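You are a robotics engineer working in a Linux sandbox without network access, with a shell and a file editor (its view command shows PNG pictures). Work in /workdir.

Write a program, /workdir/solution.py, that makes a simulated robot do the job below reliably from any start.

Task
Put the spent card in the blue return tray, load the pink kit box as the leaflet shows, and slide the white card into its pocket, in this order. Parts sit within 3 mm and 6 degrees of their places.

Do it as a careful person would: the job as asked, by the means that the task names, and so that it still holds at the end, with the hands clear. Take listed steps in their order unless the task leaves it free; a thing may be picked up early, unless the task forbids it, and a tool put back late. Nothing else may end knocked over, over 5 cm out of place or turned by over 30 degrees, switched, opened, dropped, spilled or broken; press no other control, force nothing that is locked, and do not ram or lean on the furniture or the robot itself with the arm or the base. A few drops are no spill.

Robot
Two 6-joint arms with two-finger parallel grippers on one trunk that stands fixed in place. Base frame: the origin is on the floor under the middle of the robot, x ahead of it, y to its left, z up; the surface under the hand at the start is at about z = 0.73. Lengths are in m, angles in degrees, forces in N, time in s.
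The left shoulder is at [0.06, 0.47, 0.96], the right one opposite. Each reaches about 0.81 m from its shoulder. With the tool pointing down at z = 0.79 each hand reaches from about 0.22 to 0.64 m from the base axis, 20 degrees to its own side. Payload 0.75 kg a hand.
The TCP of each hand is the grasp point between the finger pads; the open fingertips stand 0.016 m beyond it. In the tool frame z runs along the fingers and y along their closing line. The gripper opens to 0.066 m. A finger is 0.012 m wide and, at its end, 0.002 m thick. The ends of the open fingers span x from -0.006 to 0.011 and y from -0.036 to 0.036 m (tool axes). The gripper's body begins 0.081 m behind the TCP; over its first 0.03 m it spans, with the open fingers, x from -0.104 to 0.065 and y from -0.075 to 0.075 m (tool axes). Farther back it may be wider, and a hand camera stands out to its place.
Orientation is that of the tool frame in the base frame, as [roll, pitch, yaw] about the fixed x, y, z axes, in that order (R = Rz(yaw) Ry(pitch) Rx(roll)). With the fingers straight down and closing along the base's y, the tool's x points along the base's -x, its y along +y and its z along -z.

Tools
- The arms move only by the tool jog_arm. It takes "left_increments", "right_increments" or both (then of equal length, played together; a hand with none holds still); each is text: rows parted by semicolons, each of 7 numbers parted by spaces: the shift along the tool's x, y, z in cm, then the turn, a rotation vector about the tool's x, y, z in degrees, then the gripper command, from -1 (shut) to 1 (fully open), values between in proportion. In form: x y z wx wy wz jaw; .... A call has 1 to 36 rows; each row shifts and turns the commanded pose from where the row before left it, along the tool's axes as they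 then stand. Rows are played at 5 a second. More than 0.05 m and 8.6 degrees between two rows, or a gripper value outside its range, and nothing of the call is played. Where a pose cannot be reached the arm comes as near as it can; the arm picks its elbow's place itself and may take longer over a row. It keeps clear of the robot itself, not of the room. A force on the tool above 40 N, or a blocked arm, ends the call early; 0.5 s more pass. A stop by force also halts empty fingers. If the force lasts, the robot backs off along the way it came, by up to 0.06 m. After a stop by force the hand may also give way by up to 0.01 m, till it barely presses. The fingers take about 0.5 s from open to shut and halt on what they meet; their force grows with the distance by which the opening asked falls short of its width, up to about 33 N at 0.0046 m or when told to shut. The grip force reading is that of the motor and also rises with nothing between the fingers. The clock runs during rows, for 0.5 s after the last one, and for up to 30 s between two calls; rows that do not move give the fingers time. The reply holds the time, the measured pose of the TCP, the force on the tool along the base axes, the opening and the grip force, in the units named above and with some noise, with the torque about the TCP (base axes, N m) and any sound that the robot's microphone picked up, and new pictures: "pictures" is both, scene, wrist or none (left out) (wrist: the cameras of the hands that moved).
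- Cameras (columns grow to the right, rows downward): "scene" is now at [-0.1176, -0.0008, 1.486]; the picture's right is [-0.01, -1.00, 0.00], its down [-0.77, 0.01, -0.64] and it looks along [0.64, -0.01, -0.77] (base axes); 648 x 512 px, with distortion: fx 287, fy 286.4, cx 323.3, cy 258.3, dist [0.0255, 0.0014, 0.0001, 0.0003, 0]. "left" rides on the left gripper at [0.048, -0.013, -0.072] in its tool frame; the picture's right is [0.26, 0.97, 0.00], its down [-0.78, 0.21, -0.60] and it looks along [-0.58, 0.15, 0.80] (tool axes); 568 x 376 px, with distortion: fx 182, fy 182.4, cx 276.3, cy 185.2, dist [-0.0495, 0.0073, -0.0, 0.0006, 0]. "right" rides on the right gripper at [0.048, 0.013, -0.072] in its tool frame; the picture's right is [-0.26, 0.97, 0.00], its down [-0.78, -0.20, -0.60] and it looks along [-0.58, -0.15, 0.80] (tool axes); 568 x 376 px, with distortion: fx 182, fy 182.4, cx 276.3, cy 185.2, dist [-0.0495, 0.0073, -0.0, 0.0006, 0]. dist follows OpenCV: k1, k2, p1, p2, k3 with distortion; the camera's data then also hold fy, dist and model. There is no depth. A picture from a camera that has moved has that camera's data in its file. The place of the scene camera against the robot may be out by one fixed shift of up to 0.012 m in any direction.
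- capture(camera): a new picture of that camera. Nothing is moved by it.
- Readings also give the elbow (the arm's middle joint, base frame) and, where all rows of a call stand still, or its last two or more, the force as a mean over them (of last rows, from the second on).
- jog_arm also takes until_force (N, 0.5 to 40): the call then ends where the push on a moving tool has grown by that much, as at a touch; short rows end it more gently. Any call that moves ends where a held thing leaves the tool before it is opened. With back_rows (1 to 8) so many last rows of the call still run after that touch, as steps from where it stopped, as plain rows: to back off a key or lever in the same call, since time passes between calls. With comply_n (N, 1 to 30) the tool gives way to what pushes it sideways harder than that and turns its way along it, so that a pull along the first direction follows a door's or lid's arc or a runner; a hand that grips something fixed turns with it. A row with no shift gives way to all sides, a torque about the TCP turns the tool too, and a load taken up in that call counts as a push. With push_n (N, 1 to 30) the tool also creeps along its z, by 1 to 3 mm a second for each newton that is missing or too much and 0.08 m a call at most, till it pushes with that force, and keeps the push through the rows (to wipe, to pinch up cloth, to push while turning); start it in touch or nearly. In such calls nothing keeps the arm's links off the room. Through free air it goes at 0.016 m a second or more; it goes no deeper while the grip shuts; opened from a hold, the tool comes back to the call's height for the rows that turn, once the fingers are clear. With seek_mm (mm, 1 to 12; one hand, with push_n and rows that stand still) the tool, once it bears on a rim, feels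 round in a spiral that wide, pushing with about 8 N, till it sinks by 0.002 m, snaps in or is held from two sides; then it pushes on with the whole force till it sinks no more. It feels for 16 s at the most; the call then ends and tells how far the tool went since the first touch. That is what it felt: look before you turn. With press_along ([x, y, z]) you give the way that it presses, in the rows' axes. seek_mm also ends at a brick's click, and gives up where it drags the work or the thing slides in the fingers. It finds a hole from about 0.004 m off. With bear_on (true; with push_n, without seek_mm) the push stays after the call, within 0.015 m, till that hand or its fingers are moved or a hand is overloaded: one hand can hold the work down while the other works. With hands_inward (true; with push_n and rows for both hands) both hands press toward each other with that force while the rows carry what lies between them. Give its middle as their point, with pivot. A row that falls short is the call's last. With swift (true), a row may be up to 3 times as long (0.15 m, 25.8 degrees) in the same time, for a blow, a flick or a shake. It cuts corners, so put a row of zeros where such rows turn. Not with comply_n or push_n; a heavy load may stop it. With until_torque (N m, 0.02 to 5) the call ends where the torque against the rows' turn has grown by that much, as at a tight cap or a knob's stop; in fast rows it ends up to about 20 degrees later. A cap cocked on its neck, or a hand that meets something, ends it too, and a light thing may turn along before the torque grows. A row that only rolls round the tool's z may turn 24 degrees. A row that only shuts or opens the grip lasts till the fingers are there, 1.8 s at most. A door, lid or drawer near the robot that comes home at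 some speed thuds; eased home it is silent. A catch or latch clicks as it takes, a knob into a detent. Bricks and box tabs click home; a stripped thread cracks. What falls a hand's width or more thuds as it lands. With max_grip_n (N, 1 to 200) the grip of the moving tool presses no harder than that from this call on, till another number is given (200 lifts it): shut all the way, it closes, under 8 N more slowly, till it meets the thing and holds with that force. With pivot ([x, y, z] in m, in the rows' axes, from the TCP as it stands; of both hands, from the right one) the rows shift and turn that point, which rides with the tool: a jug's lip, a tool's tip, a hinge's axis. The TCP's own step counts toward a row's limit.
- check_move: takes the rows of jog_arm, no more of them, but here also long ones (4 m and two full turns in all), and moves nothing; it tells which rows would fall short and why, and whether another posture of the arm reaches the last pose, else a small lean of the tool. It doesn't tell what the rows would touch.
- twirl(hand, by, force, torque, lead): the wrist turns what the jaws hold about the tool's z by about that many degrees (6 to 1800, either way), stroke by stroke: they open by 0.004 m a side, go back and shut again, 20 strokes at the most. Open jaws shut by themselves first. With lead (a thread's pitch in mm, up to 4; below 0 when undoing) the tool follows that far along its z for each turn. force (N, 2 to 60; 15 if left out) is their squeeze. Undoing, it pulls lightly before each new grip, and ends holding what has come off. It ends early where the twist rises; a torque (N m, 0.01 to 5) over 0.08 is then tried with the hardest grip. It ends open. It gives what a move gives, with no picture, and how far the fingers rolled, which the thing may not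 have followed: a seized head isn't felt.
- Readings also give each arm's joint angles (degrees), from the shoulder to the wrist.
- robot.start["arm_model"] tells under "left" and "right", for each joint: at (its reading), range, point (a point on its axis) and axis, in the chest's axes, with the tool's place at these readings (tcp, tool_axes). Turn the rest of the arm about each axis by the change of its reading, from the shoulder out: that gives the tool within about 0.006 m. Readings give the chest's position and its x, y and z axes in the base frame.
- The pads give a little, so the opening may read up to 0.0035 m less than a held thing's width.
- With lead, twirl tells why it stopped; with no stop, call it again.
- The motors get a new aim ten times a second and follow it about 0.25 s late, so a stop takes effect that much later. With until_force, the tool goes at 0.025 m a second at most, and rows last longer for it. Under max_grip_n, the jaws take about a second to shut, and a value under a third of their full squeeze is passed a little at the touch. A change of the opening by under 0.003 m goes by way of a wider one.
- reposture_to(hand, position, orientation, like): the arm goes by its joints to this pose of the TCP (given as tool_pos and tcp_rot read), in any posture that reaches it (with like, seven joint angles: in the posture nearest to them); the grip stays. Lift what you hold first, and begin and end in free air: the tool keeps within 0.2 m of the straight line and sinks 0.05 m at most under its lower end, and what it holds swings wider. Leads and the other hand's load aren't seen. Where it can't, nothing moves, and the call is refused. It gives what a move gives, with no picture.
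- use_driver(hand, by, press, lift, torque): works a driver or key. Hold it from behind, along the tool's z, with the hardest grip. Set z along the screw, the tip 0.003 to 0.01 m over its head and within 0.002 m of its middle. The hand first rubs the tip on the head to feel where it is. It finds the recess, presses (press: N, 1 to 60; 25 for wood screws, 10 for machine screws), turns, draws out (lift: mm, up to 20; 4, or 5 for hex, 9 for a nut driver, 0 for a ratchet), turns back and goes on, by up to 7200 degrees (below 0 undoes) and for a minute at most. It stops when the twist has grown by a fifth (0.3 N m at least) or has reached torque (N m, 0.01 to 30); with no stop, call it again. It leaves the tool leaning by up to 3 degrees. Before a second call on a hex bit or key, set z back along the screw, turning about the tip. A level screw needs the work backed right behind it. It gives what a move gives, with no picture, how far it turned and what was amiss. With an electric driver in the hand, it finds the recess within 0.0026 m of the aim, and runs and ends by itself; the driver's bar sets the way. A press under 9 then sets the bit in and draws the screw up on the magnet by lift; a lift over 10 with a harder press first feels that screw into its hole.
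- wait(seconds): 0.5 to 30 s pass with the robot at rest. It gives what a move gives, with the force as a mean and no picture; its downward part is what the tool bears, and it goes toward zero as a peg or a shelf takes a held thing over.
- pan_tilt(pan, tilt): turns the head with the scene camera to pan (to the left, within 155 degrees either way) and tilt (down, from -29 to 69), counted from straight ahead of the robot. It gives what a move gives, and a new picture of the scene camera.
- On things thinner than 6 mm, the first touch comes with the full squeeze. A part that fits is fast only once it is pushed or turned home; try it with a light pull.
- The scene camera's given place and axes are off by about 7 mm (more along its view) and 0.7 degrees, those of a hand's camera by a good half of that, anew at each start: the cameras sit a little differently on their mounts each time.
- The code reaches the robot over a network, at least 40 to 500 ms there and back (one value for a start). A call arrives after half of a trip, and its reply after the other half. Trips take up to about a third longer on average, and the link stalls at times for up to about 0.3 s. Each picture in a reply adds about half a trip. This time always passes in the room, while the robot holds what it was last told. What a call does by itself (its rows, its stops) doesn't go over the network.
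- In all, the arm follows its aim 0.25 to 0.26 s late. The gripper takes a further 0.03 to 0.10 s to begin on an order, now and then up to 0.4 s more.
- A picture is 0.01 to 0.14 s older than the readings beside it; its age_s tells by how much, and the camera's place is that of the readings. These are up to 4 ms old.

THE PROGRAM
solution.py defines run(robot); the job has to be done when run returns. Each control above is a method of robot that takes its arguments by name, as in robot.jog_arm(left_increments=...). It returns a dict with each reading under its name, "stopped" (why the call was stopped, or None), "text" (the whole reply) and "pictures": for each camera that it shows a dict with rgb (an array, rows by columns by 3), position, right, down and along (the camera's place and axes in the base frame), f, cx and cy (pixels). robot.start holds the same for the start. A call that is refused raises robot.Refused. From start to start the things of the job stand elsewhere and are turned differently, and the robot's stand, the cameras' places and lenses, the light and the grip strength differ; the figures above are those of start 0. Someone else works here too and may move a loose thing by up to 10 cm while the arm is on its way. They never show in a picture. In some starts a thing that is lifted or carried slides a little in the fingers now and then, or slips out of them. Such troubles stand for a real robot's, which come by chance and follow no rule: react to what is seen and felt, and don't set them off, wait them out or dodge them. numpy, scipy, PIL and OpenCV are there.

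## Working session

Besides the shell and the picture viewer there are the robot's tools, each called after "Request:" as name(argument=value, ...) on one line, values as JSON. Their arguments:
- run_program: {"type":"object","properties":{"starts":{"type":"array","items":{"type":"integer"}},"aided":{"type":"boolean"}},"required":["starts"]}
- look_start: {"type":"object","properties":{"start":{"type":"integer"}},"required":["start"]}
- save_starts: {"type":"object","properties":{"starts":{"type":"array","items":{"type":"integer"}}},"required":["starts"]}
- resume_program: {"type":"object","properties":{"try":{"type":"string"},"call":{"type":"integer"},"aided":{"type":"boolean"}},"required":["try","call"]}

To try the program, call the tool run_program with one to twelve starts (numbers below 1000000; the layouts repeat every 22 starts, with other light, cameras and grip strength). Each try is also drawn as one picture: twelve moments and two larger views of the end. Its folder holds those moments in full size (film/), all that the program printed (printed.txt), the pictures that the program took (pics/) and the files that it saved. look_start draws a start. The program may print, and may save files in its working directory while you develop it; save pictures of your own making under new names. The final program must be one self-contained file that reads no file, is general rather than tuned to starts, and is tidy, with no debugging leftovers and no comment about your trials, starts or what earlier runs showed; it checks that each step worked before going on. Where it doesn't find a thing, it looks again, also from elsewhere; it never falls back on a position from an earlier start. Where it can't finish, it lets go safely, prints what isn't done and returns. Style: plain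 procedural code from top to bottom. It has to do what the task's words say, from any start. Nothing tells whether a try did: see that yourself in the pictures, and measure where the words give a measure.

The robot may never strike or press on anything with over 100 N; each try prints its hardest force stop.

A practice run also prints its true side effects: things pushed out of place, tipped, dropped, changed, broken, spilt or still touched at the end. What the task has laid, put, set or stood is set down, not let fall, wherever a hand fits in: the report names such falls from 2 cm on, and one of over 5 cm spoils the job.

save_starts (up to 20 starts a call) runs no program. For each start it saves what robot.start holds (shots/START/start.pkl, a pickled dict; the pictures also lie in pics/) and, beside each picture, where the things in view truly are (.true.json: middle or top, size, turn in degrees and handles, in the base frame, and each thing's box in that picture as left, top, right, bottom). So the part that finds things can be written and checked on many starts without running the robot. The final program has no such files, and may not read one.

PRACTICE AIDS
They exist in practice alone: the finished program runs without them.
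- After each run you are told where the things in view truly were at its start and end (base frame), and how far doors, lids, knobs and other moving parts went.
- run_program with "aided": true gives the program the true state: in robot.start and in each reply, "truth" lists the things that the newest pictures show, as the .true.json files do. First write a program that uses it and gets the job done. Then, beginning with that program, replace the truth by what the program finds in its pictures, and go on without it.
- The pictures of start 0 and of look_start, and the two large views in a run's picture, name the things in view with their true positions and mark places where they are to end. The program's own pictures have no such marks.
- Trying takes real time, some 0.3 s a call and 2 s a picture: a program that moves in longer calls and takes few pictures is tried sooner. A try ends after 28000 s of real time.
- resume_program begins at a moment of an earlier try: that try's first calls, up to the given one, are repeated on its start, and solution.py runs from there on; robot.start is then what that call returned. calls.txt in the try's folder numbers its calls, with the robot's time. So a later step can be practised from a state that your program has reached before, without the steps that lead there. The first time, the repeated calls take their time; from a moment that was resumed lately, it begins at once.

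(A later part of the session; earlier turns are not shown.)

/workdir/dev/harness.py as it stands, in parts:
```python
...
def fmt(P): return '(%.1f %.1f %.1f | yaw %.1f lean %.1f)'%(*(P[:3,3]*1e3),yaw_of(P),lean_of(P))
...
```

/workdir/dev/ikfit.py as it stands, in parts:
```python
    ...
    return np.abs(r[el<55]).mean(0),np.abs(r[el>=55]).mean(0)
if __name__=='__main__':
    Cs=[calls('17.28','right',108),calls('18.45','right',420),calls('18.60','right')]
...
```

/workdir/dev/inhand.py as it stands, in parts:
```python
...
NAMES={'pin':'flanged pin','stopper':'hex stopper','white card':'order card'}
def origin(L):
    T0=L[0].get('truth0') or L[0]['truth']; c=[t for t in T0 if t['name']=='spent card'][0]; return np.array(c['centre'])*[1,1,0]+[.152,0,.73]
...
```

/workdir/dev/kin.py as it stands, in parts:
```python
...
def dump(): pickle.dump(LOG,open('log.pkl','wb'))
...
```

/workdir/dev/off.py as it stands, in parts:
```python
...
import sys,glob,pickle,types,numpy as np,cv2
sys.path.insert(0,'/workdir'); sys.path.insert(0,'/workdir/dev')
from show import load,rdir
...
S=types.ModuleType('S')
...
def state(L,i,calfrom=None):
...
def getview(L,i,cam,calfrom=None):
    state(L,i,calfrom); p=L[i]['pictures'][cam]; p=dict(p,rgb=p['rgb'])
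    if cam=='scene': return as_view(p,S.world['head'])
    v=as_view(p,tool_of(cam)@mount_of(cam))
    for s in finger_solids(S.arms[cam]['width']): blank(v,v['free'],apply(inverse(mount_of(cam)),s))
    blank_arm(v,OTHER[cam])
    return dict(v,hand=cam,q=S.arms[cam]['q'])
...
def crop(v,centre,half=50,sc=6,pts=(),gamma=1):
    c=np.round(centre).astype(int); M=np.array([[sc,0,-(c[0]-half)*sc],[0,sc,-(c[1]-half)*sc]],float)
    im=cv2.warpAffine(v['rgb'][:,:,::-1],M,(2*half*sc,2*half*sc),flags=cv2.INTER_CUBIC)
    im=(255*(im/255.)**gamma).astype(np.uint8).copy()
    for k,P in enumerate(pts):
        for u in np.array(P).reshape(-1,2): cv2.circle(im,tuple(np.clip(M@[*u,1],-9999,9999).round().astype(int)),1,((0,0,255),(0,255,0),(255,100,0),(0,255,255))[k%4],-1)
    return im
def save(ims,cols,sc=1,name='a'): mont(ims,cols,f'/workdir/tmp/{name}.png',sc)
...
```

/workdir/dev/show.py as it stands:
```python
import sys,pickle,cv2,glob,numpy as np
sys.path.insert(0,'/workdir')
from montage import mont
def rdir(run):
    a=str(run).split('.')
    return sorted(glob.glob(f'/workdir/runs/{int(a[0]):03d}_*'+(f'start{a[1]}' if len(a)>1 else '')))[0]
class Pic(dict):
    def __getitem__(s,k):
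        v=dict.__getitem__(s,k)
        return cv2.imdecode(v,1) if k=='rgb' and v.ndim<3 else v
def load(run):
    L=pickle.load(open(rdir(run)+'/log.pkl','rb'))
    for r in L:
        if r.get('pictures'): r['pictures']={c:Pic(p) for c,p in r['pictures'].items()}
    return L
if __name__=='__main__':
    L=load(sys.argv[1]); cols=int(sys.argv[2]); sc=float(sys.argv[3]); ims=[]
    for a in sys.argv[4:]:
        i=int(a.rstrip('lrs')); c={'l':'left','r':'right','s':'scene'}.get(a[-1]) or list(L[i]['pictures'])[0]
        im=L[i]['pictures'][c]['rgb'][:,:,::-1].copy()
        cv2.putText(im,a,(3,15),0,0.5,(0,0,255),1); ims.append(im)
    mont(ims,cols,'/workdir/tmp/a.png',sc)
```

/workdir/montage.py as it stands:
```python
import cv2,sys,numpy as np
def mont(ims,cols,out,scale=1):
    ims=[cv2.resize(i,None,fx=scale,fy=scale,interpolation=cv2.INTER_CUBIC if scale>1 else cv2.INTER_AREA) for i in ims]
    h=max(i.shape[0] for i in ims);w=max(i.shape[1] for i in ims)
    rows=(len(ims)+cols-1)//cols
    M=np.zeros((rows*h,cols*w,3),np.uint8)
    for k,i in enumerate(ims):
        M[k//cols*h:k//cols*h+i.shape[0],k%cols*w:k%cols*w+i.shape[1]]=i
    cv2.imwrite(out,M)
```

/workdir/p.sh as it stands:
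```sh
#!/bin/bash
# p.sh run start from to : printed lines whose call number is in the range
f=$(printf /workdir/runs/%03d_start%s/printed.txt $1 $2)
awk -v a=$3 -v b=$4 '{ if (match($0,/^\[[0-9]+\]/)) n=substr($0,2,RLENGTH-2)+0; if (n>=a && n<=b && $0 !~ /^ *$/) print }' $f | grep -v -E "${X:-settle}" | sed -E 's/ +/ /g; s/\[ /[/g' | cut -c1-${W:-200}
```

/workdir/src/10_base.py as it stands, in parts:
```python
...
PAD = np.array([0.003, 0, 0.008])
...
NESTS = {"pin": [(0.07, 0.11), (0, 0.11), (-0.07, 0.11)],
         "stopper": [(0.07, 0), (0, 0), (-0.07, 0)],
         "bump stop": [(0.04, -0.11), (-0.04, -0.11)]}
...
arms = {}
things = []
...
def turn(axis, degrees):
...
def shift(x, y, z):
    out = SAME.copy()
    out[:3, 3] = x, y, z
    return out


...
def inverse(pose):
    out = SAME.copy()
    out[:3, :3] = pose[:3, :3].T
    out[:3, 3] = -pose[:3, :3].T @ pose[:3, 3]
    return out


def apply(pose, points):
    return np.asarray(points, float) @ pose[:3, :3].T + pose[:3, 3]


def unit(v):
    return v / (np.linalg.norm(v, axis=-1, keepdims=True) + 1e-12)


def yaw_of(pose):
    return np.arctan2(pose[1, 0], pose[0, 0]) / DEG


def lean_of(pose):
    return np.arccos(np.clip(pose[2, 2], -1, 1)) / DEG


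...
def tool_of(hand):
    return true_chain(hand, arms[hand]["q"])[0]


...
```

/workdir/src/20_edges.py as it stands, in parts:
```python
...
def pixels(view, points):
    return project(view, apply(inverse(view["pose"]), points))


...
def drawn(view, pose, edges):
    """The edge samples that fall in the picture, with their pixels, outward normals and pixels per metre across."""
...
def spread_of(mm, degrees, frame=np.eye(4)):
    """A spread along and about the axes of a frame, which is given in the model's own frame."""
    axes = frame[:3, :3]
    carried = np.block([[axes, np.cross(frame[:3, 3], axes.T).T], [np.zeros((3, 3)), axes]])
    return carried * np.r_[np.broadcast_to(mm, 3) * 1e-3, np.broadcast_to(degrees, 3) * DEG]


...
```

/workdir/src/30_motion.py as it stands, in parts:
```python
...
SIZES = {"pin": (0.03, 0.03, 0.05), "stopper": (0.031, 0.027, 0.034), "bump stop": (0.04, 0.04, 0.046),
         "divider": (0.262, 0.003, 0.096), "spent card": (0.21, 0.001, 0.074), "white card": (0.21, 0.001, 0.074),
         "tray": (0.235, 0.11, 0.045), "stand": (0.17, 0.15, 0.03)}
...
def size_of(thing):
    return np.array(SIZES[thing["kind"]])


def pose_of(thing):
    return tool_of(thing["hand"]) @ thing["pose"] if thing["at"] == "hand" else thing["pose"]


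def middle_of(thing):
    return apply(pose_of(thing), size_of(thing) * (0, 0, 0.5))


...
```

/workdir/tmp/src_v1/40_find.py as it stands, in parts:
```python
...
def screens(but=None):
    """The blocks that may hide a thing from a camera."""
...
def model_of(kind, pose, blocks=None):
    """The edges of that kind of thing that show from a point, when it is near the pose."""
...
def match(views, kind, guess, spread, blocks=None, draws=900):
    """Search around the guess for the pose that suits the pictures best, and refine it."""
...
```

```bash
cd /workdir; export OPENBLAS_NUM_THREADS=1; cat > dev/held.py <<'E'
import sys; sys.path.insert(0,'/workdir/dev')
from off import *
# held.py RUN.START i j k ... : crops of the held thing with the model drawn
def show(L,i,sc=4,half=55):
    cam=list(L[i]['pictures'])[0]; v=getview(L,i,cam); nxt=L[i+1]['things']
    S.things[:]=[dict(t) for t in nxt]
    t=[t for t in S.things if t['at']=='hand'][0]; P=pose_of(t)
    e,uv,_,_=drawn(v,P,model_of(t['kind'],P,screens(t))(apply(inverse(P),v['pose'][:3,3])))
    c=pixels(v,middle_of(t)); im=crop(v,c,half,sc,[uv],.7); cv2.putText(im,str(i),(3,15),0,.6,(0,255,0),1); return im
if __name__=='__main__':
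    ims=[]
    for a in sys.argv[1:]:
        if '.' in a: L=load(a)
        else: ims.append(show(L,int(a)))
    save(ims,min(len(ims),3))
E
python3 dev/held.py 18.44 233 240 255 260 269 320
```

```text
(no output)
```

View /workdir/tmp/a.png

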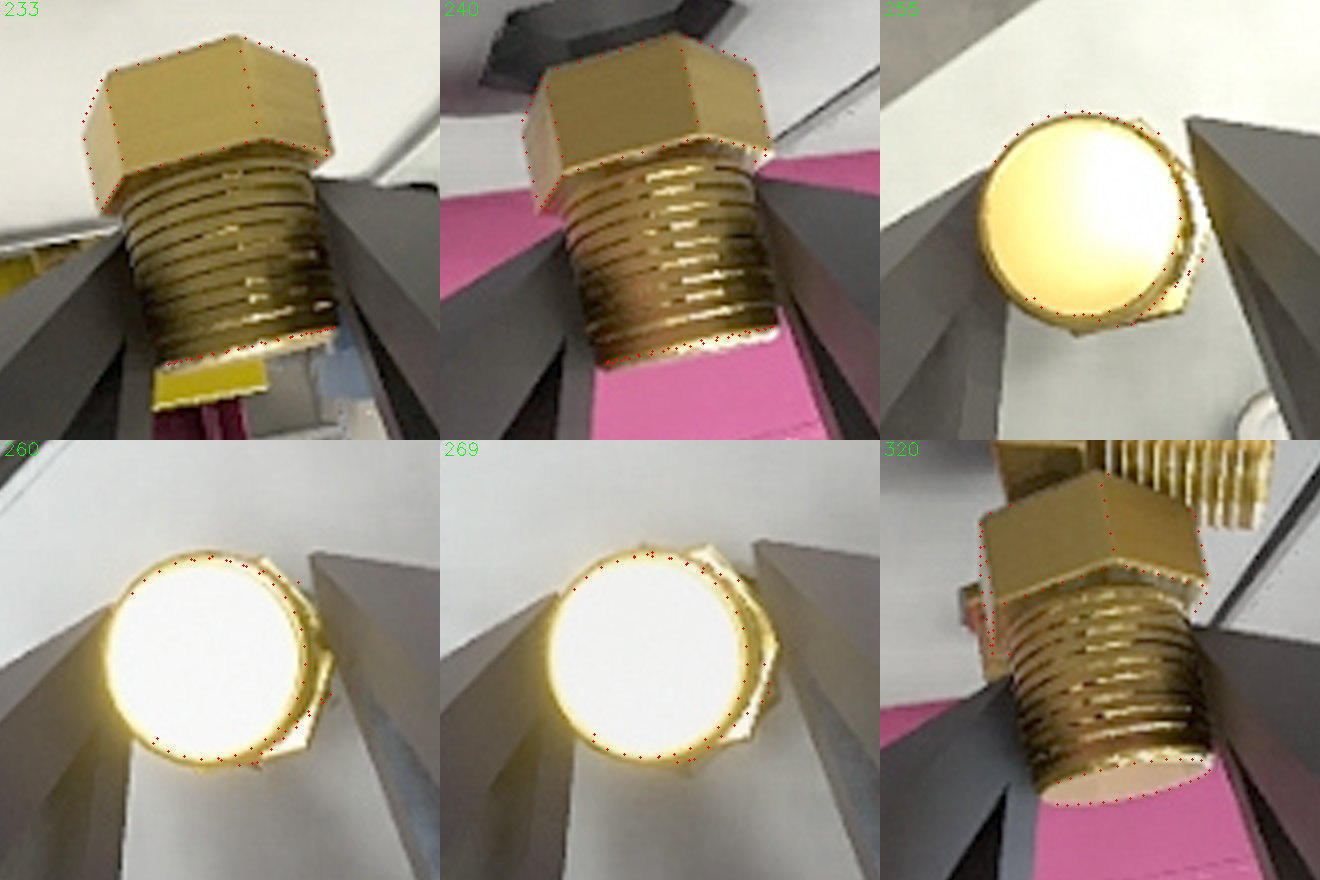

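```bash
cd /workdir; export OPENBLAS_NUM_THREADS=1; cat > dev/ev1.py <<'E'
import sys; sys.path.insert(0,'/workdir/dev')
from off import *
from inhand import NAMES,origin
import os
def cases(L,tagword):
    """last capture of each group of captures"""
    for i,r in enumerate(L[:-1]):
        if r['call']=='capture' and tagword in r['tag'] and not (L[i+1]['call']=='capture' and L[i+1]['tag'].split('<look<')[-1][:25]==r['tag'].split('<look<')[-1][:25] and list(L[i+1]['pictures'])!=list(r['pictures']) and 'scene' not in r['pictures']): yield i
def err(L,i,t,P,B):
    m=apply(P,size_of(t)*(0,0,.5))
    c=[x for x in L[i].get('truth',[]) if x['name']==NAMES.get(t['kind'],t['kind']) and 'centre' in x]
    if not c: return None
    x=min(c,key=lambda x:np.linalg.norm(np.array(x['centre'])-B-m)); e=(m-(np.array(x['centre'])-B))*1e3
    sym={'stopper':60}.get(t['kind'],180); off={'stopper':30,'divider':90}.get(t['kind'],0)
    return e,(yaw_of(P)-x['yaw']-off+sym/2)%sym-sym/2,lean_of(P),x['tilt']
if __name__=='__main__':
  for run in sys.argv[2:]:
    L=load(run); B=origin(L); rows={}
    for i in cases(L,'check_hold'):
        if 'lower' not in L[i]['tag']: continue
        state(L,i); S.things[:]=[dict(t) for t in L[i+1]['things']]
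        held=[t for t in S.things if t['at']=='hand']
        if not held or held[0]['kind'] not in sys.argv[1]: continue
        t=held[0]; P=pose_of(t); e=err(L,i,t,P,B)
        if e is None or np.abs(P[:2,3]).max()>.17: continue
        key=(t['kind'],t['hand'][0],round(P[0,3]*14),round(P[1,3]*18),round((180-lean_of(tool_of(t['hand'])))/10)*10)
        rows.setdefault(key,[]).append((i,*e[0],e[1]))
    for k,v in rows.items():
        v=np.array(v); print(run,k,int(v[0,0]),len(v),'med',np.median(v[:,1:],0).round(1)[:3+(k[0]!='pin' and k[0]!='bump stop')],'max',np.abs(v[:,1:]).max(0).round(1)[:3+(k[0]!='pin' and k[0]!='bump stop')])
E
python3 dev/ev1.py "pin stopper bump stop" 18.44 18.45 18.47 18.50 18.53 18.57 18.60 18.62 18.63 | sed "s/np.float64//g; s/'//g"
```

```text
18.44 (pin, l, 1, 2, 30) 119 3 med [ 2.6 -0.   0.4] max [3.2 0.2 0.6]
18.44 (pin, l, 0, 2, 20) 166 1 med [ 3.3 -0.2  0.6] max [3.3 0.2 0.6]
18.44 (pin, l, 0, 2, 30) 168 2 med [3.  0.1 0.1] max [3.1 0.5 0.3]
18.44 (pin, l, -1, 2, 0) 209 3 med [ 0.7 -1.   0.2] max [1.4 1.2 0.5]
18.44 (stopper, r, 1, 0, 50) 235 1 med [ 3.7  0.9 -0.6  0.2] max [3.7 0.9 0.6 0.2]
18.44 (stopper, r, 1, 0, 60) 237 2 med [ 2.9  0.5 -0.2 -0.1] max [3.1 0.9 0.5 0.1]
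18.44 (stopper, r, 0, 0, 30) 258 28 med [ 6.5  1.2  0.5 -8.5] max [ 8.6  3.2  3.7 30. ]
18.44 (stopper, r, 0, 0, 50) 317 16 med [ 6.7  0.9  0.5 -3.5] max [8.7 2.3 1.1 9. ]
18.44 (stopper, r, 0, 0, 60) 344 4 med [ 3.2 -0.6  0.2 -1.4] max [4.  1.  0.8 2.3]
18.44 (stopper, r, 0, 0, 70) 364 29 med [1.4 0.1 0.1 0.3] max [5.4 1.6 1.7 1.5]
18.44 (stopper, r, 0, 0, 80) 507 1 med [ 4.2  1.2  0.7 -1.2] max [4.2 1.2 0.7 1.2]
18.44 (stopper, r, 0, 0, 40) 546 9 med [ 7.5  1.8  0.3 -0.3] max [ 8.7  2.   2.1 11.6]
18.45 (pin, l, 1, 2, 40) 101 1 med [ 0.8 -0.2 -0.2] max [0.8 0.2 0.2]
18.45 (pin, l, 1, 2, 30) 103 2 med [ 0.5 -0.6 -0.1] max [0.7 0.7 0.2]
18.45 (pin, l, 0, 2, 0) 145 3 med [ 3.5 -1.7 -4.1] max [5.4 2.2 5.2]
18.45 (pin, l, -1, 2, 0) 197 3 med [-0.1  0.   0.4] max [0.4 0.  1. ]
18.45 (stopper, r, 1, 0, 50) 218 3 med [ 1.   0.5 -0.   0.1] max [2.4 1.  0.1 0.3]
18.45 (stopper, r, 0, 0, 30) 243 38 med [ -1.4  -1.5   0.6 -15.9] max [ 5.8  4.7  1.7 19.2]
18.45 (stopper, r, 0, 0, 40) 272 1 med [ -1.   -0.8   0.2 -18.9] max [ 1.   0.8  0.2 18.9]
18.45 (stopper, r, -1, 0, 30) 424 3 med [-0.6 -0.3  0.2 -0.1] max [1.1 1.  0.4 0.4]
18.45 (bump stop, r, 1, -2, 30) 444 3 med [-0.  -3.1 -1.3] max [0.7 3.5 1.6]
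18.45 (bump stop, r, -1, -2, 10) 470 3 med [-1.4 -1.6 -1.1] max [1.5 2.  1.3]
18.47 (pin, l, 1, 2, 20) 121 1 med [ 1.5  0.4 -0.5] max [1.5 0.4 0.5]
18.47 (pin, l, 1, 2, 30) 124 2 med [ 1.4  1.  -0.8] max [1.7 1.1 0.8]
18.47 (pin, l, 0, 2, 20) 162 1 med [ 1.  -0.4  0.5] max [1.  0.4 0.5]
18.47 (pin, l, 0, 2, 30) 164 2 med [ 2.4 -1.1 -0.5] max [3.4 1.3 0.9]
18.47 (pin, l, -1, 2, 0) 207 3 med [ 1.2 -1.  -0.3] max [1.4 1.1 0.5]
18.47 (stopper, l, 1, 0, 30) 230 3 med [ 1.5 -2.  -1.  21.9] max [ 1.5  2.4  1.1 22. ]
18.47 (stopper, l, 1, 0, 50) 253 1 med [ 0.7 -0.5  0.3  2.6] max [0.7 0.5 0.3 2.6]
18.47 (stopper, l, 1, 0, 60) 255 2 med [ 0.1 -0.2 -0.1  2.2] max [0.2 0.3 0.2 2.6]
18.47 (stopper, r, 0, 0, 30) 274 3 med [  0.4   0.4   0.6 -10.1] max [ 0.8  1.4  1.4 10.6]
18.47 (stopper, r, -1, 0, 40) 318 3 med [-1.   1.5  0.6 -2.9] max [1.4 1.7 0.6 4. ]
18.47 (bump stop, r, 1, -2, 20) 343 3 med [ 0.5 -0.7 -0.3] max [0.5 0.7 0.5]
18.47 (bump stop, r, -1, -2, 10) 367 3 med [-0.4 -0.3 -0. ] max [1.3 0.8 0.7]
18.50 (pin, r, 1, 2, 50) 96 5 med [1.7 1.2 0.5] max [3.4 4.8 3.4]
18.50 (pin, r, 0, 2, 40) 135 3 med [0.3 0.5 0.1] max [0.8 1.2 0.8]
18.50 (pin, r, -1, 2, 30) 155 2 med [ -3.  -14.7  10.5] max [ 5.8 29.8 21.1]
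18.50 (pin, r, -1, 2, 60) 222 3 med [-1.8 -0.3 -0. ] max [2.  0.7 0.2]
18.50 (stopper, r, 1, 0, 30) 242 6 med [  0.7   1.2  -0.8 -19.5] max [ 4.2  4.   3.  20.9]
18.50 (stopper, r, 1, 0, 40) 251 2 med [  0.7   2.1  -0.7 -20.2] max [ 1.   2.6  0.8 20.6]
18.50 (stopper, r, 1, 0, 50) 259 4 med [  0.    2.3  -0.1 -20.3] max [ 2.5  3.7  1.  20.7]
18.50 (stopper, r, 1, 0, 60) 275 3 med [ -0.5  -0.7  -1.5 -20.3] max [ 1.1  1.7  1.7 20.3]
18.50 (stopper, r, 1, 0, 70) 288 1 med [ -1.6  -0.6  -1.7 -19.5] max [ 1.6  0.6  1.7 19.5]
18.50 (stopper, r, 1, 0, 20) 318 1 med [ 0.7 -0.3  0.1 -2.3] max [0.7 0.3 0.1 2.3]
18.50 (stopper, r, 0, 0, 20) 352 3 med [-0.2 -1.  -1.4  4.6] max [1.  1.5 1.5 7.1]
18.53 (pin, l, 1, 2, 10) 119 1 med [ 4.4 -1.6 -2.3] max [4.4 1.6 2.3]
18.53 (pin, l, 1, 2, 20) 121 2 med [ 4.4 -1.4 -1.5] max [4.6 1.4 1.9]
18.53 (pin, l, 0, 2, 10) 160 2 med [ 3.8 -1.6  0.1] max [3.9 1.8 0.7]
18.53 (pin, l, 0, 2, 20) 163 1 med [ 4.4 -2.   1.7] max [4.4 2.  1.7]
18.53 (pin, l, -1, 2, 0) 210 3 med [ 3.  -1.5 -1.9] max [3.6 2.3 2.7]
18.53 (stopper, r, 1, 0, 50) 234 3 med [ 2.7 -1.7  0.1 -0.5] max [3.3 1.9 0.4 0.5]
18.53 (stopper, r, 0, 0, 30) 259 28 med [-0.1 -1.5  1.1 -1.7] max [ 2.6  3.1  2.4 20. ]
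18.53 (stopper, r, 0, 0, 40) 285 13 med [-0.5 -1.5  1.  -7.4] max [ 1.3  2.3  1.7 15.4]
18.53 (stopper, r, -1, 0, 20) 424 3 med [ 1.3 -0.4  1.1  0.8] max [1.5 0.8 1.4 2.5]
18.53 (bump stop, r, 1, -2, 30) 469 1 med [ 1.  -1.3 -0.7] max [1.  1.3 0.7]
18.53 (bump stop, r, 1, -2, 20) 471 2 med [ 2.  -1.1  0. ] max [2.3 1.6 0.3]
18.53 (bump stop, r, -1, -2, 30) 658 2 med [ 0.  -1.5 -2. ] max [0.4 2.1 2.9]
18.53 (bump stop, r, -1, -2, 40) 664 3 med [-0.2 -0.5 -4.1] max [0.5 0.7 5. ]
18.57 (pin, l, 1, 2, 30) 101 3 med [ 0.7 -1.1  0.2] max [7.4 1.2 1.4]
18.57 (pin, l, 0, 2, 30) 144 2 med [ 0.9 -0.2  0.5] max [1.4 0.3 0.8]
18.57 (pin, l, 0, 2, 20) 146 1 med [ 0.5 -0.4  0.9] max [0.5 0.4 0.9]
18.57 (pin, l, -1, 2, 0) 190 3 med [ 1.5 -1.5 -3.1] max [2.  1.6 3.2]
18.57 (stopper, r, 1, 0, 50) 210 3 med [ 0.3 -0.2  0.5 -0.1] max [0.4 0.7 1.  0.3]
18.57 (stopper, r, 0, 0, 30) 235 3 med [1.1 0.  0.5 0.1] max [1.2 0.7 0.7 0.4]
18.57 (stopper, r, -1, 0, 20) 257 3 med [-1.2 -1.8 -3.2 13.3] max [ 1.5  2.   3.6 13.4]
18.57 (bump stop, r, 1, -2, 30) 280 3 med [ 1.4 -0.5 -1. ] max [1.6 0.6 1.3]
18.57 (bump stop, r, -1, -2, 10) 303 3 med [ 0.3 -0.2 -0.4] max [1.3 0.3 0.6]
18.60 (pin, l, 1, 2, 30) 100 3 med [-0.7 -1.6  0.4] max [1.  1.9 0.7]
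18.60 (pin, l, 0, 2, 10) 145 1 med [ 1.3 -1.3 -0.4] max [1.3 1.3 0.4]
18.60 (pin, l, 0, 2, 20) 147 2 med [ 1.6 -2.2 -0.1] max [2.  2.3 0.4]
18.60 (pin, l, -1, 2, 10) 191 1 med [-0.4  0.7 -0. ] max [0.4 0.7 0. ]
18.60 (pin, l, -1, 2, 20) 193 2 med [-0.3  0.2 -0.1] max [0.6 0.2 0.2]
18.60 (stopper, l, 1, 0, 30) 214 3 med [-0.5 -2.   0.3  6.5] max [0.5 2.2 0.3 7.6]
18.60 (stopper, r, 0, 0, 50) 238 2 med [-0.5  1.2 -0.9 -0.4] max [0.9 1.3 1.1 0.4]
18.60 (stopper, r, 0, 0, 60) 244 1 med [ 0.1  2.  -1.  -1.4] max [0.1 2.  1.  1.4]
18.60 (stopper, l, -1, 0, 30) 289 3 med [-1.4 -1.1  1.  -7.1] max [1.7 1.6 1.  7.2]
18.60 (bump stop, r, 1, -2, 40) 315 3 med [-0.   0.3 -0.1] max [1.3 0.5 0.7]
18.60 (bump stop, r, -1, -2, 20) 339 1 med [-2.4 -0.2 -2.6] max [2.4 0.2 2.6]
18.60 (bump stop, r, -1, -2, 10) 341 2 med [-2.5  0.6 -1.7] max [2.7 0.7 2. ]
18.62 (pin, l, 1, 2, 50) 118 1 med [-0.7 -1.2  0.4] max [0.7 1.2 0.4]
18.62 (pin, l, 1, 2, 40) 120 2 med [ 0.4 -1.2  0.1] max [0.7 1.3 0.3]
18.62 (pin, l, 0, 2, 30) 161 5 med [-0.3 -0.8  0.6] max [0.8 1.  0.7]
18.62 (pin, l, -1, 2, 0) 218 3 med [-1.1 -0.6 -0.2] max [1.3 0.8 0.5]
18.62 (stopper, l, 1, 0, 50) 240 2 med [ 0.3 -0.8 -0.   0.2] max [1.5 1.2 0.7 0.5]
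18.62 (stopper, l, 1, 0, 60) 246 1 med [ 0.4 -1.  -0.7 -0.6] max [0.4 1.  0.7 0.6]
18.62 (stopper, l, 0, 0, 50) 324 3 med [-0.6 -1.1  1.  -1.1] max [0.8 1.2 1.1 1.2]
18.62 (stopper, l, -1, 0, 20) 372 19 med [ -2.1  -0.1   0.6 -19.2] max [ 4.5  6.   3.3 22.4]
18.62 (stopper, l, -1, 0, 30) 381 4 med [ -1.5  -0.7  -0.  -19.4] max [ 3.6  2.9  2.1 21.7]
18.62 (bump stop, r, 1, -2, 40) 477 3 med [ 0.7  0.4 -0.5] max [1.5 0.8 0.6]
18.62 (bump stop, r, -1, -2, 20) 504 3 med [-1.   0.6 -0.6] max [2.5 1.3 0.9]
18.63 (pin, l, 1, 2, 50) 116 20 med [ 0.2 -1.   0.6] max [4.4 1.7 1.2]
18.63 (pin, l, 1, 2, 60) 158 41 med [-1.4  0.1 -0.3] max [3.8 1.  1.3]
18.63 (pin, l, 0, 2, 40) 389 3 med [-3.9 -0.7  0.8] max [4.3 0.8 0.9]
18.63 (pin, l, -1, 2, 20) 433 1 med [-5.1 -0.6 -2.8] max [5.1 0.6 2.8]
18.63 (pin, l, -1, 2, 10) 435 10 med [-6.6 -0.8 -7.9] max [7.3 1.5 8.4]
18.63 (stopper, r, 1, 0, 60) 493 7 med [-2.7  1.   0.1  0.2] max [3.4 1.6 0.8 0.8]
18.63 (stopper, r, 1, 0, 70) 700 1 med [-2.2  2.5 -0.4  2.8] max [2.2 2.5 0.4 2.8]
```

```bash
cd /workdir; export OPENBLAS_NUM_THREADS=1; python3 - <<'E'
import sys; sys.path.insert(0,'dev')
from off import *
from ev1 import *
for run,ii in (('18.44',(119,121,125,235,237,240,244)),('18.53',(119,121,160,234)),('18.63',(389,433,435))):
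  L=load(run); B=origin(L); print(B,[t['centre'] for t in L[0]['truth'] if t['name']=='kit box'])
  for i in ii:
    if L[i]['call']!='capture': continue
    state(L,i); S.things[:]=[dict(t) for t in L[i+1]['things']]
    t=[t for t in S.things if t['at']=='hand'][0]; P=pose_of(t)
    x=min([x for x in L[i]['truth'] if x['name']==NAMES[t['kind']]],key=lambda x:np.linalg.norm(np.array(x['centre'])-B-middle_of(t)))
    print(i,fmt(P),middle_of(t)*1e3,(np.array(x['centre'])-B)*1e3,x['tilt'],[t['centre'] for t in L[i]['truth'] if t['name']=='kit box'])
E
./p.sh 18 44 117 130;  python3 dev/held.py 18.44 119 121 18.53 119 160 18.63 389 435
```

```text
[0.57 0.   0.73] [[0.564, 0.0, 0.844]]
119 (69.5 109.6 133.6 | yaw -179.8 lean 0.6) [ 69.55 109.79 158.6 ] [ 67. 110. 158.] 3 [[0.563, 0.0, 0.844]]
121 (71.1 110.1 117.2 | yaw -179.6 lean 0.3) [ 71.19 110.22 142.24] [ 68. 110. 142.] 3 [[0.563, 0.0, 0.844]]
235 (71.4 -0.3 126.4 | yaw -60.8 lean 1.3) [ 71.67  -0.11 143.43] [ 68.  -1. 144.] 2 [[0.563, 0.0, 0.844]]
237 (67.0 -0.1 111.5 | yaw -60.1 lean 0.2) [ 67.09  -0.13 128.48] [ 64.  -1. 129.] 3 [[0.563, 0.0, 0.844]]
240 (69.8 1.2 112.1 | yaw -60.1 lean 0.3) [ 69.69   1.1  129.13] [ 67.   1. 129.] 3 [[0.563, 0.0, 0.844]]
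[117] locate pin (-223.3 -119.5 16.8 | yaw 140.4 lean 3.0) moved [0.27 -0.18 0.84 0.03 -2.44 0.3 ] 86 0.74 0.67 ('nobox', 0) w 18.9
[117] PLAN pin (-223.3 -119.5 16.8 | yaw 140.4 lean 3.0) -3.0 left carry [-0.12 0.69 35.26] (68.2 109.9 143.6 | yaw 159.2 lean 145.5) -> goal (70.0 110.0 100.0 | yaw 0.0 lean 0.0)
[119] locate pin (69.5 109.6 133.6 | yaw -179.8 lean 0.6) moved [0.1 0.29 0.13 0.44 -0.21 0.2 ] 85 0.80 0.69 (153, 0.87) w 18.9
[120] stage 0 [0.61 0.06 0.99] [1.4, -0.2, 1.7] el 42 lag [-0.23 0.19 0. 0.11]
[121] locate pin (71.1 110.1 117.2 | yaw -179.6 lean 0.3) moved [0.08 -0.02 0.02 0.12 -0.08 0.06] 85 0.84 0.77 (120, 0.91) w 18.9
[123] stage 1 [-0.85 0.03 -2.77] [14.9, -10.7, -3.2] el 44 lag [-0.21 0.35 -0.2 0.01]
[124] locate pin (69.3 110.1 110.4 | yaw 179.9 lean 0.3) moved [-0.06 -0.11 -0.07 -0.2 -0.01 -0.08] 85 0.82 0.79 (102, 0.91) w 18.9
[129] stage 2 [-0.19 -0.18 -1.04] [3.2, -1.6, 1.5] el 46 lag [-0.64 0.31 0.62 0.43]
[130] locate pin (70.8 109.5 97.2 | yaw 179.9 lean 1.9) moved [-1.06 0.4 -0.06 0.83 1.4 0.09] 54 0.84 0.67 (78, 0.85) w 18.9Traceback (most recent call last):
  File "<stdin>", line 9, in <module>
IndexError: list index out of range
```

View /workdir/tmp/a.png

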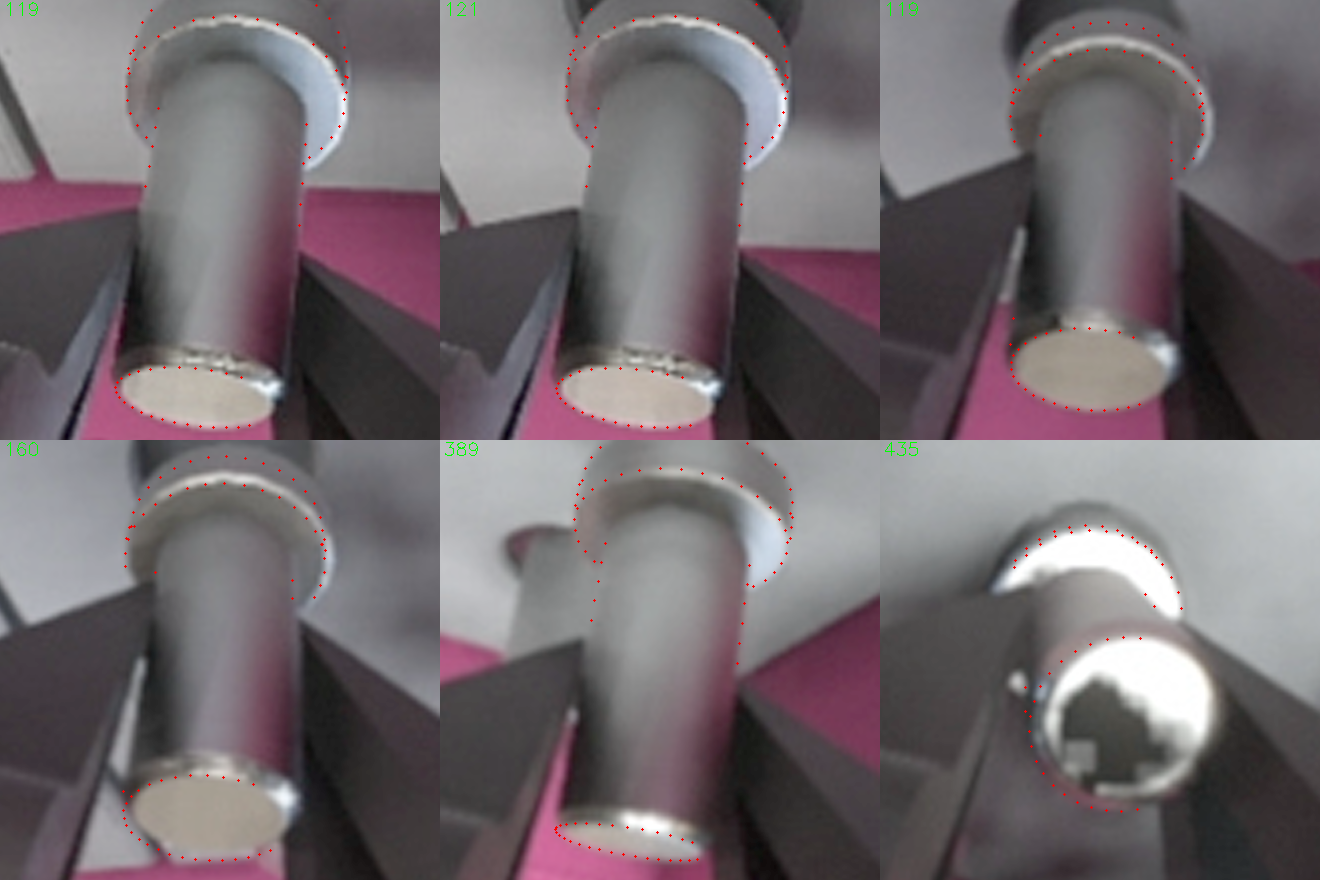

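```bash
cd /workdir; export OPENBLAS_NUM_THREADS=1; cat > dev/raw.py <<'E'
import sys; sys.path.insert(0,'/workdir/dev')
from off import *
ims=[]
for a in sys.argv[1:]:
    if '.' in a: L=load(a); continue
    i=int(a); cam=list(L[i]['pictures'])[0]; v=getview(L,i,cam); S.things[:]=[dict(t) for t in L[i+1]['things']]
    t=[t for t in S.things if t['at']=='hand'][0]
    im=crop(v,pixels(v,middle_of(t)),64,5,[],.7); cv2.putText(im,a,(3,15),0,.6,(0,255,0),1); ims.append(im)
save(ims,min(len(ims),3))
E
python3 dev/raw.py 18.60 100 191 315 339 18.50 135 18.57 235
```

```text
(no output)
```

View /workdir/tmp/a.png

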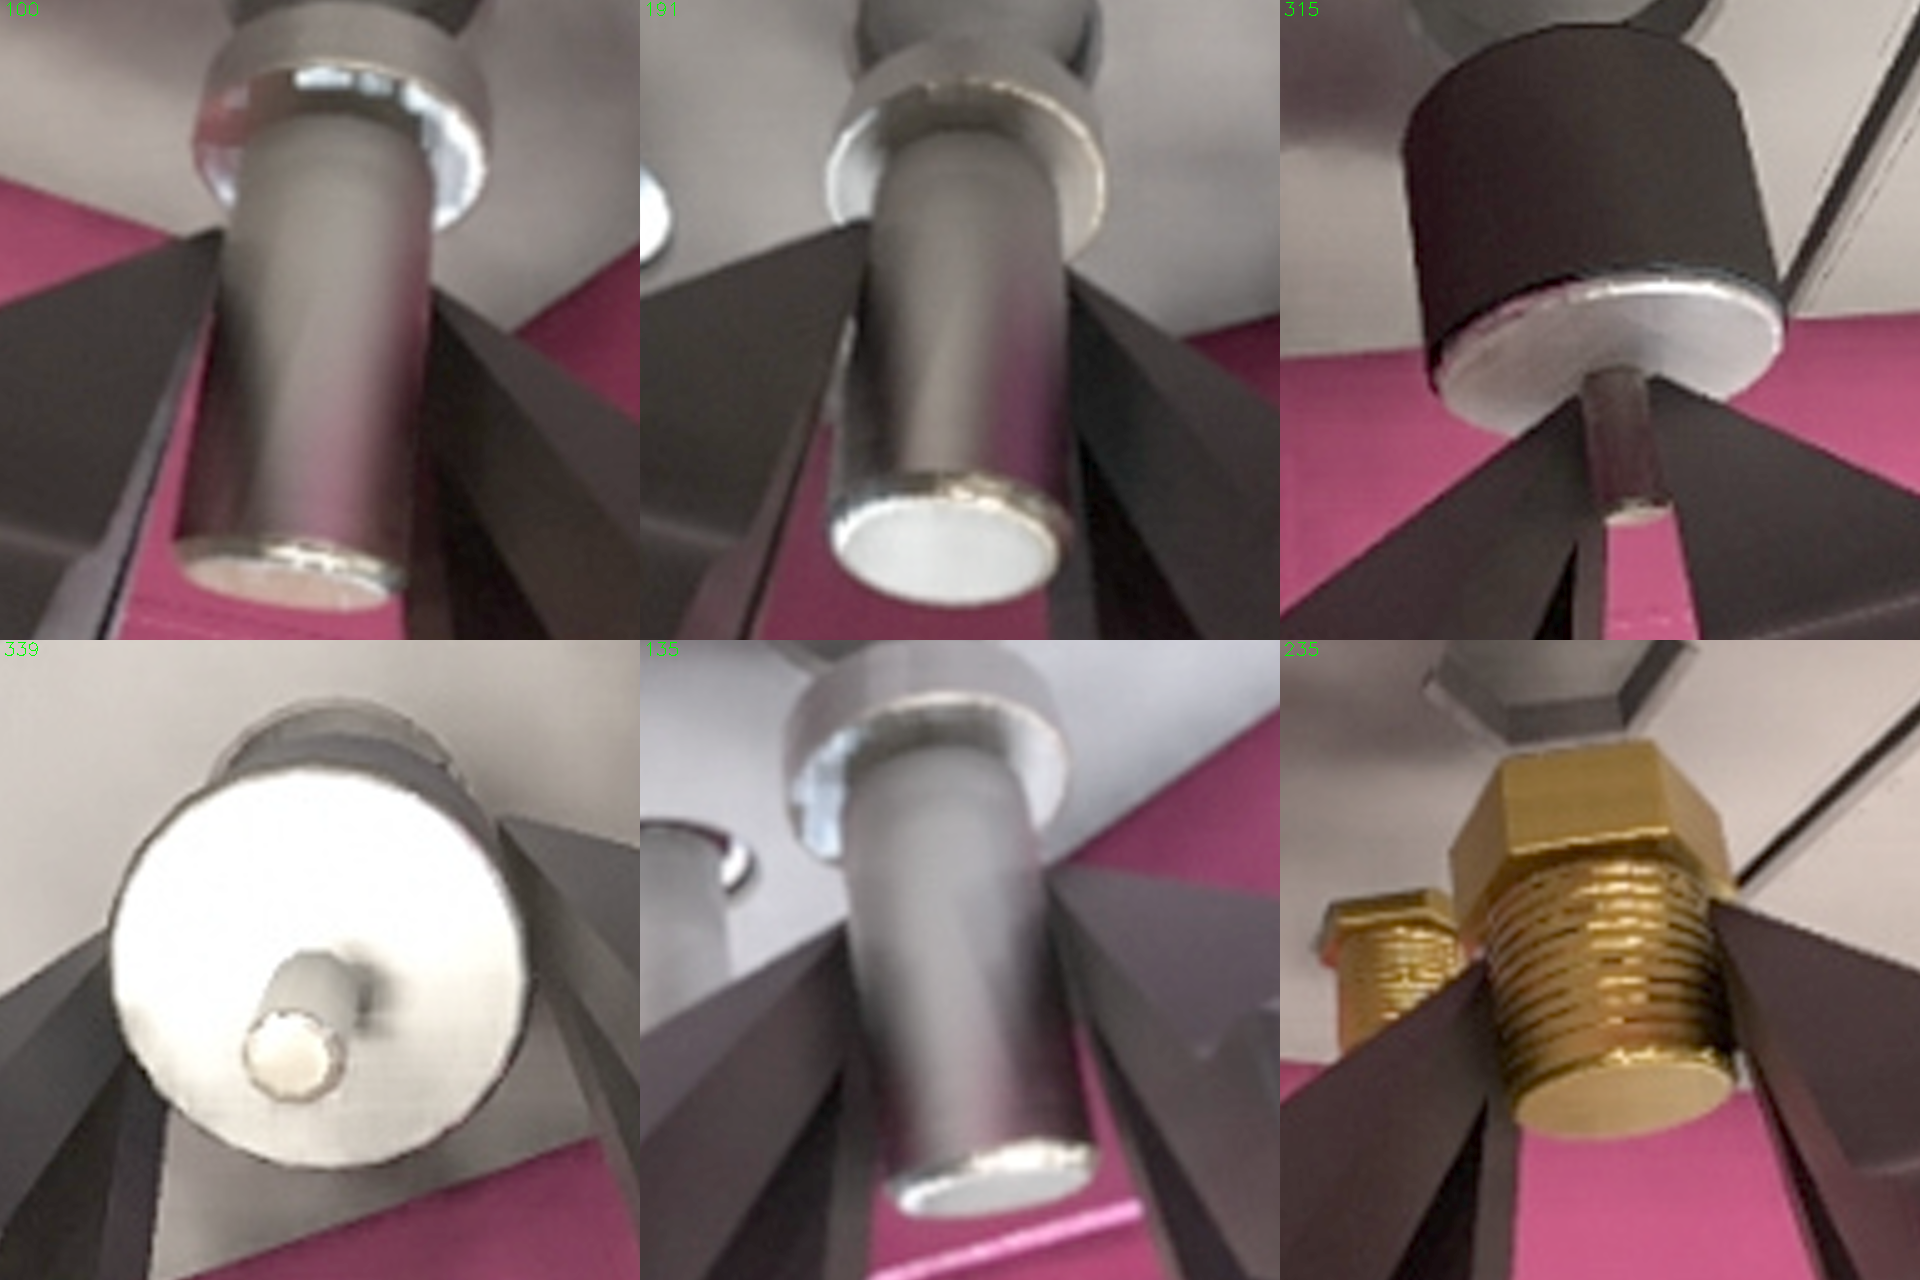

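```bash
cd /workdir; export OPENBLAS_NUM_THREADS=1; cat > dev/ds1.py <<'E'
import sys; sys.path.insert(0,'/workdir/dev')
from off import *
from inhand import NAMES
from ev1 import cases
import os
out=[]
for d in sorted(glob.glob('/workdir/runs/01[3-8]*')):
    if not os.path.exists(d+'/log.pkl'): continue
    run=os.path.basename(d)[:3]+'.'+d.split('start')[1]
    L=load(run); box=None; last=(-99,None); n=0
    for i,r in enumerate(L[:-1]):
        b=[t for t in r.get('truth',[]) if t['name']=='kit box']
        if b: box=np.array(b[0]['centre'])*[1,1,0]+[.0055,0,.73]
        if r['call']!='capture' or 'check_hold<lower' not in r['tag'] or box is None or not r.get('truth') or 'scene' in r['pictures']: continue
        held=[t for t in L[i+1]['things'] if t['at']=='hand']
        if not held or held[0]['kind'] not in NESTS: continue
        cam=list(r['pictures'])[0]
        n=n+1 if i-last[0]<30 else 0
        last=(i,)
        if n not in(0,2,9): continue
        try: v=getview(L,i,cam)
        except Exception as e: continue
        S.things[:]=[dict(t) for t in L[i+1]['things']]; t=[t for t in S.things if t['at']=='hand'][0]; P=pose_of(t)
        if np.abs(P[:2,3]).max()>.17 or P[2,3]<.104: continue
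        c=[x for x in r['truth'] if x['name']==NAMES.get(t['kind'],t['kind']) and 'centre' in x]
        if not c: continue
        x=min(c,key=lambda x:np.linalg.norm(np.array(x['centre'])-box-middle_of(t)))
        if np.linalg.norm(np.array(x['centre'])-box-middle_of(t))>.015: continue
        out.append(dict(id=f'{run}/{i}',kind=t['kind'],P=P,tool=tool_of(cam),true=np.array(x['centre'])-box,yaw=x['yaw'],tilt=x['tilt'],w=S.arms[cam]['width'],
            view={k:(a if k not in('rgb','image','free') else dict.__getitem__(r['pictures'][cam],'rgb') if k=='rgb' else cv2.imencode('.png',(a*255).astype(np.uint8))[1] if k=='free' else None) for k,a in v.items()}))
pickle.dump(out,open('/workdir/tmp/ds1.pkl','wb'))
import collections; print(collections.Counter(o['kind'] for o in out))
E
python3 dev/ds1.py; ls -la tmp/ds1.pkl
cat > dev/ev2.py <<'E'
import sys; sys.path.insert(0,'/workdir/dev')
from off import *
DS=pickle.load(open('/workdir/tmp/ds1.pkl','rb'))
def view_of(o):
    v=dict(o['view']); v['rgb']=cv2.imdecode(v['rgb'],1); v['image']=v['rgb'].astype(np.float32); v['free']=cv2.imdecode(v['free'],0).astype(np.float32)/255; return v
def test(kind,label,est=None,step=1,verbose=False):
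    rng=np.random.default_rng(1); E=[]; S.things[:]=[]
    for o in [o for o in DS if o['kind']==kind][::step]:
        v=o.setdefault('v',None) or view_of(o); o['v']=v
        h=np.array([0,0,SIZES[kind][2]/2]); ray=unit(o['true']-v['pose'][:3,3]); P=o['P']
        if kind=='stopper': P=P@turn('z',(o['yaw']+30-yaw_of(P)+30)%60-30)
        P=shift(*(o['true']-apply(P,h)+ray*rng.normal()*.003))@P
        pads=inverse(P)@o['tool']@shift(*PAD)
        f=(est or (lambda v,k,P,pads:match([v],k,P,spread_of((3.5,.7,3.5),(1,3,1.5),pads),screens())))(v,kind,P,pads)
        e=(apply(f['pose'],h)-o['true'])*1e3; a=e@ray
        E.append((a,np.linalg.norm(e-a*ray),lean_of(f['pose'])-o['tilt'],f['clear'],(yaw_of(f['pose'])-o['yaw'])%60-30))
        o['f']=f
        if verbose and (abs(a)>verbose): print('  ',o['id'],np.array(E[-1]),'tilt %.0f'%(180-lean_of(o['tool'])))
    E=np.array(E); print(label,len(E),'ray mean %.2f sd %.2f p90 %.2f max %.1f'%(E[:,0].mean(),E[:,0].std(),np.percentile(np.abs(E[:,0]),90),np.abs(E[:,0]).max()),'lat %.2f'%np.sqrt((E[:,1]**2).mean()),'lean %.2f %.2f'%(E[:,2].mean(),E[:,2].std()),'clear %.2f min %.2f'%(E[:,3].mean(),E[:,3].min()),'spin %.1f'%np.sqrt((E[:,4]**2).mean()) if kind=='stopper' else '',flush=True)
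    return E
if __name__=='__main__':
    for k in NESTS: test(k,k)
E
time python3 dev/ev2.py
```

```text
Counter({'pin': 25, 'stopper': 11, 'bump stop': 2})
-rw-r--r-- 1 agent agent 3080459 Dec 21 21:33 tmp/ds1.pkl
pin 25 ray mean 1.44 sd 2.05 p90 3.78 max 8.5 lat 1.80 lean -0.35 1.74 clear 0.70 min 0.59 
stopper 11 ray mean 1.34 sd 1.06 p90 2.43 max 3.7 lat 1.10 lean -0.02 1.33 clear 0.77 min 0.69 spin 0.4
bump stop 2 ray mean 0.31 sd 0.24 p90 0.50 max 0.6 lat 0.71 lean 0.25 0.98 clear 0.71 min 0.62 
real	0m5.665s
user	0m5.379s
sys	0m0.284s
```

```bash
cd /workdir; export OPENBLAS_NUM_THREADS=1; python3 - <<'E'
s=open('dev/ds1.py').read()
s=s.replace("        if r['call']!='capture' or","        if '<take' in r['tag']: n=-1\n        if r['call']!='capture' or").replace("n=n+1 if i-last[0]<30 else 0","n+=1").replace("not in(0,2,9)","not in(0,2)")
open('dev/ds1.py','w').write(s)
E
python3 dev/ds1.py; time python3 dev/ev2.py
```

```text
Counter({'stopper': 106, 'pin': 102, 'bump stop': 32})
pin 102 ray mean 1.04 sd 1.52 p90 2.90 max 8.3 lat 1.44 lean -0.27 1.88 clear 0.72 min 0.56 
stopper 106 ray mean 0.64 sd 1.64 p90 2.79 max 5.9 lat 1.48 lean -1.05 3.70 clear 0.74 min 0.45 spin 0.4
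bump stop 32 ray mean 1.51 sd 1.11 p90 2.88 max 3.6 lat 1.12 lean -0.23 1.29 clear 0.77 min 0.51 
real	0m33.898s
user	0m31.309s
sys	0m2.584s
```

```bash
cd /workdir; export OPENBLAS_NUM_THREADS=1; cat > dev/t6.py <<'E'
from ev2 import *
for k in NESTS: test(k,k,step=1)
G={}
for o in DS:
    if o['f']['clear']<.62: continue
    e=(apply(o['f']['pose'],(0,0,SIZES[o['kind']][2]/2))-o['true'])*1e3
    t=o['tool'][:3,:3].T@e
    G.setdefault((o['kind'],o['view']['hand']),[]).append(np.r_[e,t]); G.setdefault(o['id'].split('/')[0],[]).append(np.r_[e,t])
for k,v in G.items(): print(k,len(v),'box',np.mean(v,0)[:3],np.std(v,0)[:3],'tool',np.mean(v,0)[3:],np.std(v,0)[3:])
E
cd dev; python3 t6.py
```

```text
pin 102 ray mean 1.04 sd 1.52 p90 2.90 max 8.3 lat 1.44 lean -0.27 1.88 clear 0.72 min 0.56 
stopper 106 ray mean 0.64 sd 1.64 p90 2.79 max 5.9 lat 1.48 lean -1.05 3.70 clear 0.74 min 0.45 spin 0.4
bump stop 32 ray mean 1.51 sd 1.11 p90 2.88 max 3.6 lat 1.12 lean -0.23 1.29 clear 0.77 min 0.51 
('pin', 'left') 83 box [ 1.2  -0.6   0.09] [1.4  0.74 0.85] tool [-1.28 -0.12  0.52] [1.03 0.75 1.23]
013.0 2 box [ 1.64 -0.79  0.05] [0.17 0.48 0.33] tool [-1.63 -0.37  0.67] [0.14 0.56 0.3 ]
013.13 7 box [ 2.13 -0.34 -0.49] [2.57 1.18 1.02] tool [-1.78 -0.21  1.44] [1.94 0.39 2.17]
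('stopper', 'right') 79 box [0.33 0.18 0.18] [1.55 1.17 0.78] tool [-0.46 -0.31  0.14] [1.42 0.72 1.31]
('bump stop', 'right') 29 box [ 1.36  0.13 -0.79] [1.09 0.86 0.82] tool [-0.89 -0.49  1.35] [0.94 0.75 0.89]
013.4 2 box [ 1.49 -0.49  0.25] [0.41 0.11 0.57] tool [-1.56 -0.22  0.47] [0.14 0.17 0.51]
('pin', 'right') 12 box [1.07 0.57 0.24] [1.26 1.3  1.04] tool [-1.15 -0.36  0.69] [1.6  0.92 0.74]
013.6 5 box [ 1.58  0.58 -0.23] [0.44 0.55 0.51] tool [-1.15 -0.93  0.98] [0.34 0.25 0.54]
015.28 14 box [ 1.3   0.29 -0.24] [0.75 0.64 0.85] tool [-1.01 -0.72  0.62] [0.69 0.41 0.98]
015.38 6 box [ 1.68 -0.68 -0.22] [0.52 0.84 0.5 ] tool [-1.73 -0.19  0.68] [0.77 0.56 0.4 ]
015.40 13 box [ 0.92 -0.89  0.16] [1.25 0.4  0.56] tool [-0.85 -0.39  0.61] [0.53 0.7  1.31]
('stopper', 'left') 22 box [ 1.2  -0.94  0.04] [0.73 0.66 0.56] tool [-1.2   0.16  0.89] [0.62 0.32 0.93]
015.41 20 box [ 1.24 -0.55 -0.26] [1.28 0.81 0.82] tool [-0.86 -0.33  0.92] [0.83 0.91 1.29]
018.44 20 box [-0.6  -0.31 -0.06] [1.99 1.68 0.94] tool [ 0.27 -0.13 -0.05] [2.27 0.74 1.53]
018.45 20 box [ 1.57  0.09 -0.05] [0.65 0.72 0.67] tool [-1.15 -0.75  0.71] [0.55 0.62 0.9 ]
018.47 18 box [0.97 0.1  0.05] [1.21 1.22 0.64] tool [-1.32  0.17  0.59] [0.9  0.45 1.09]
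018.50 11 box [0.8  0.47 0.14] [1.31 1.35 1.17] tool [-1.06  0.04  0.58] [1.75 0.68 0.9 ]
018.53 18 box [-0.13 -0.27  0.58] [1.45 0.58 0.85] tool [-0.35  0.33 -0.62] [1.02 0.73 1.17]
018.57 16 box [ 1.13 -0.42 -0.19] [0.75 0.47 1.07] tool [-1.23 -0.29  0.64] [0.55 0.45 0.95]
018.60 16 box [0.93 0.49 0.01] [0.86 1.22 0.82] tool [-1.02  0.09  0.65] [1.18 0.53 0.94]
018.62 18 box [ 1.08 -0.86  0.01] [0.99 0.71 0.77] tool [-1.08 -0.43  0.7 ] [0.78 0.76 0.99]
018.63 19 box [ 0.76 -0.19  0.36] [1.49 0.94 0.9 ] tool [-0.86  0.03  0.68] [1.02 0.86 1.3 ]
```

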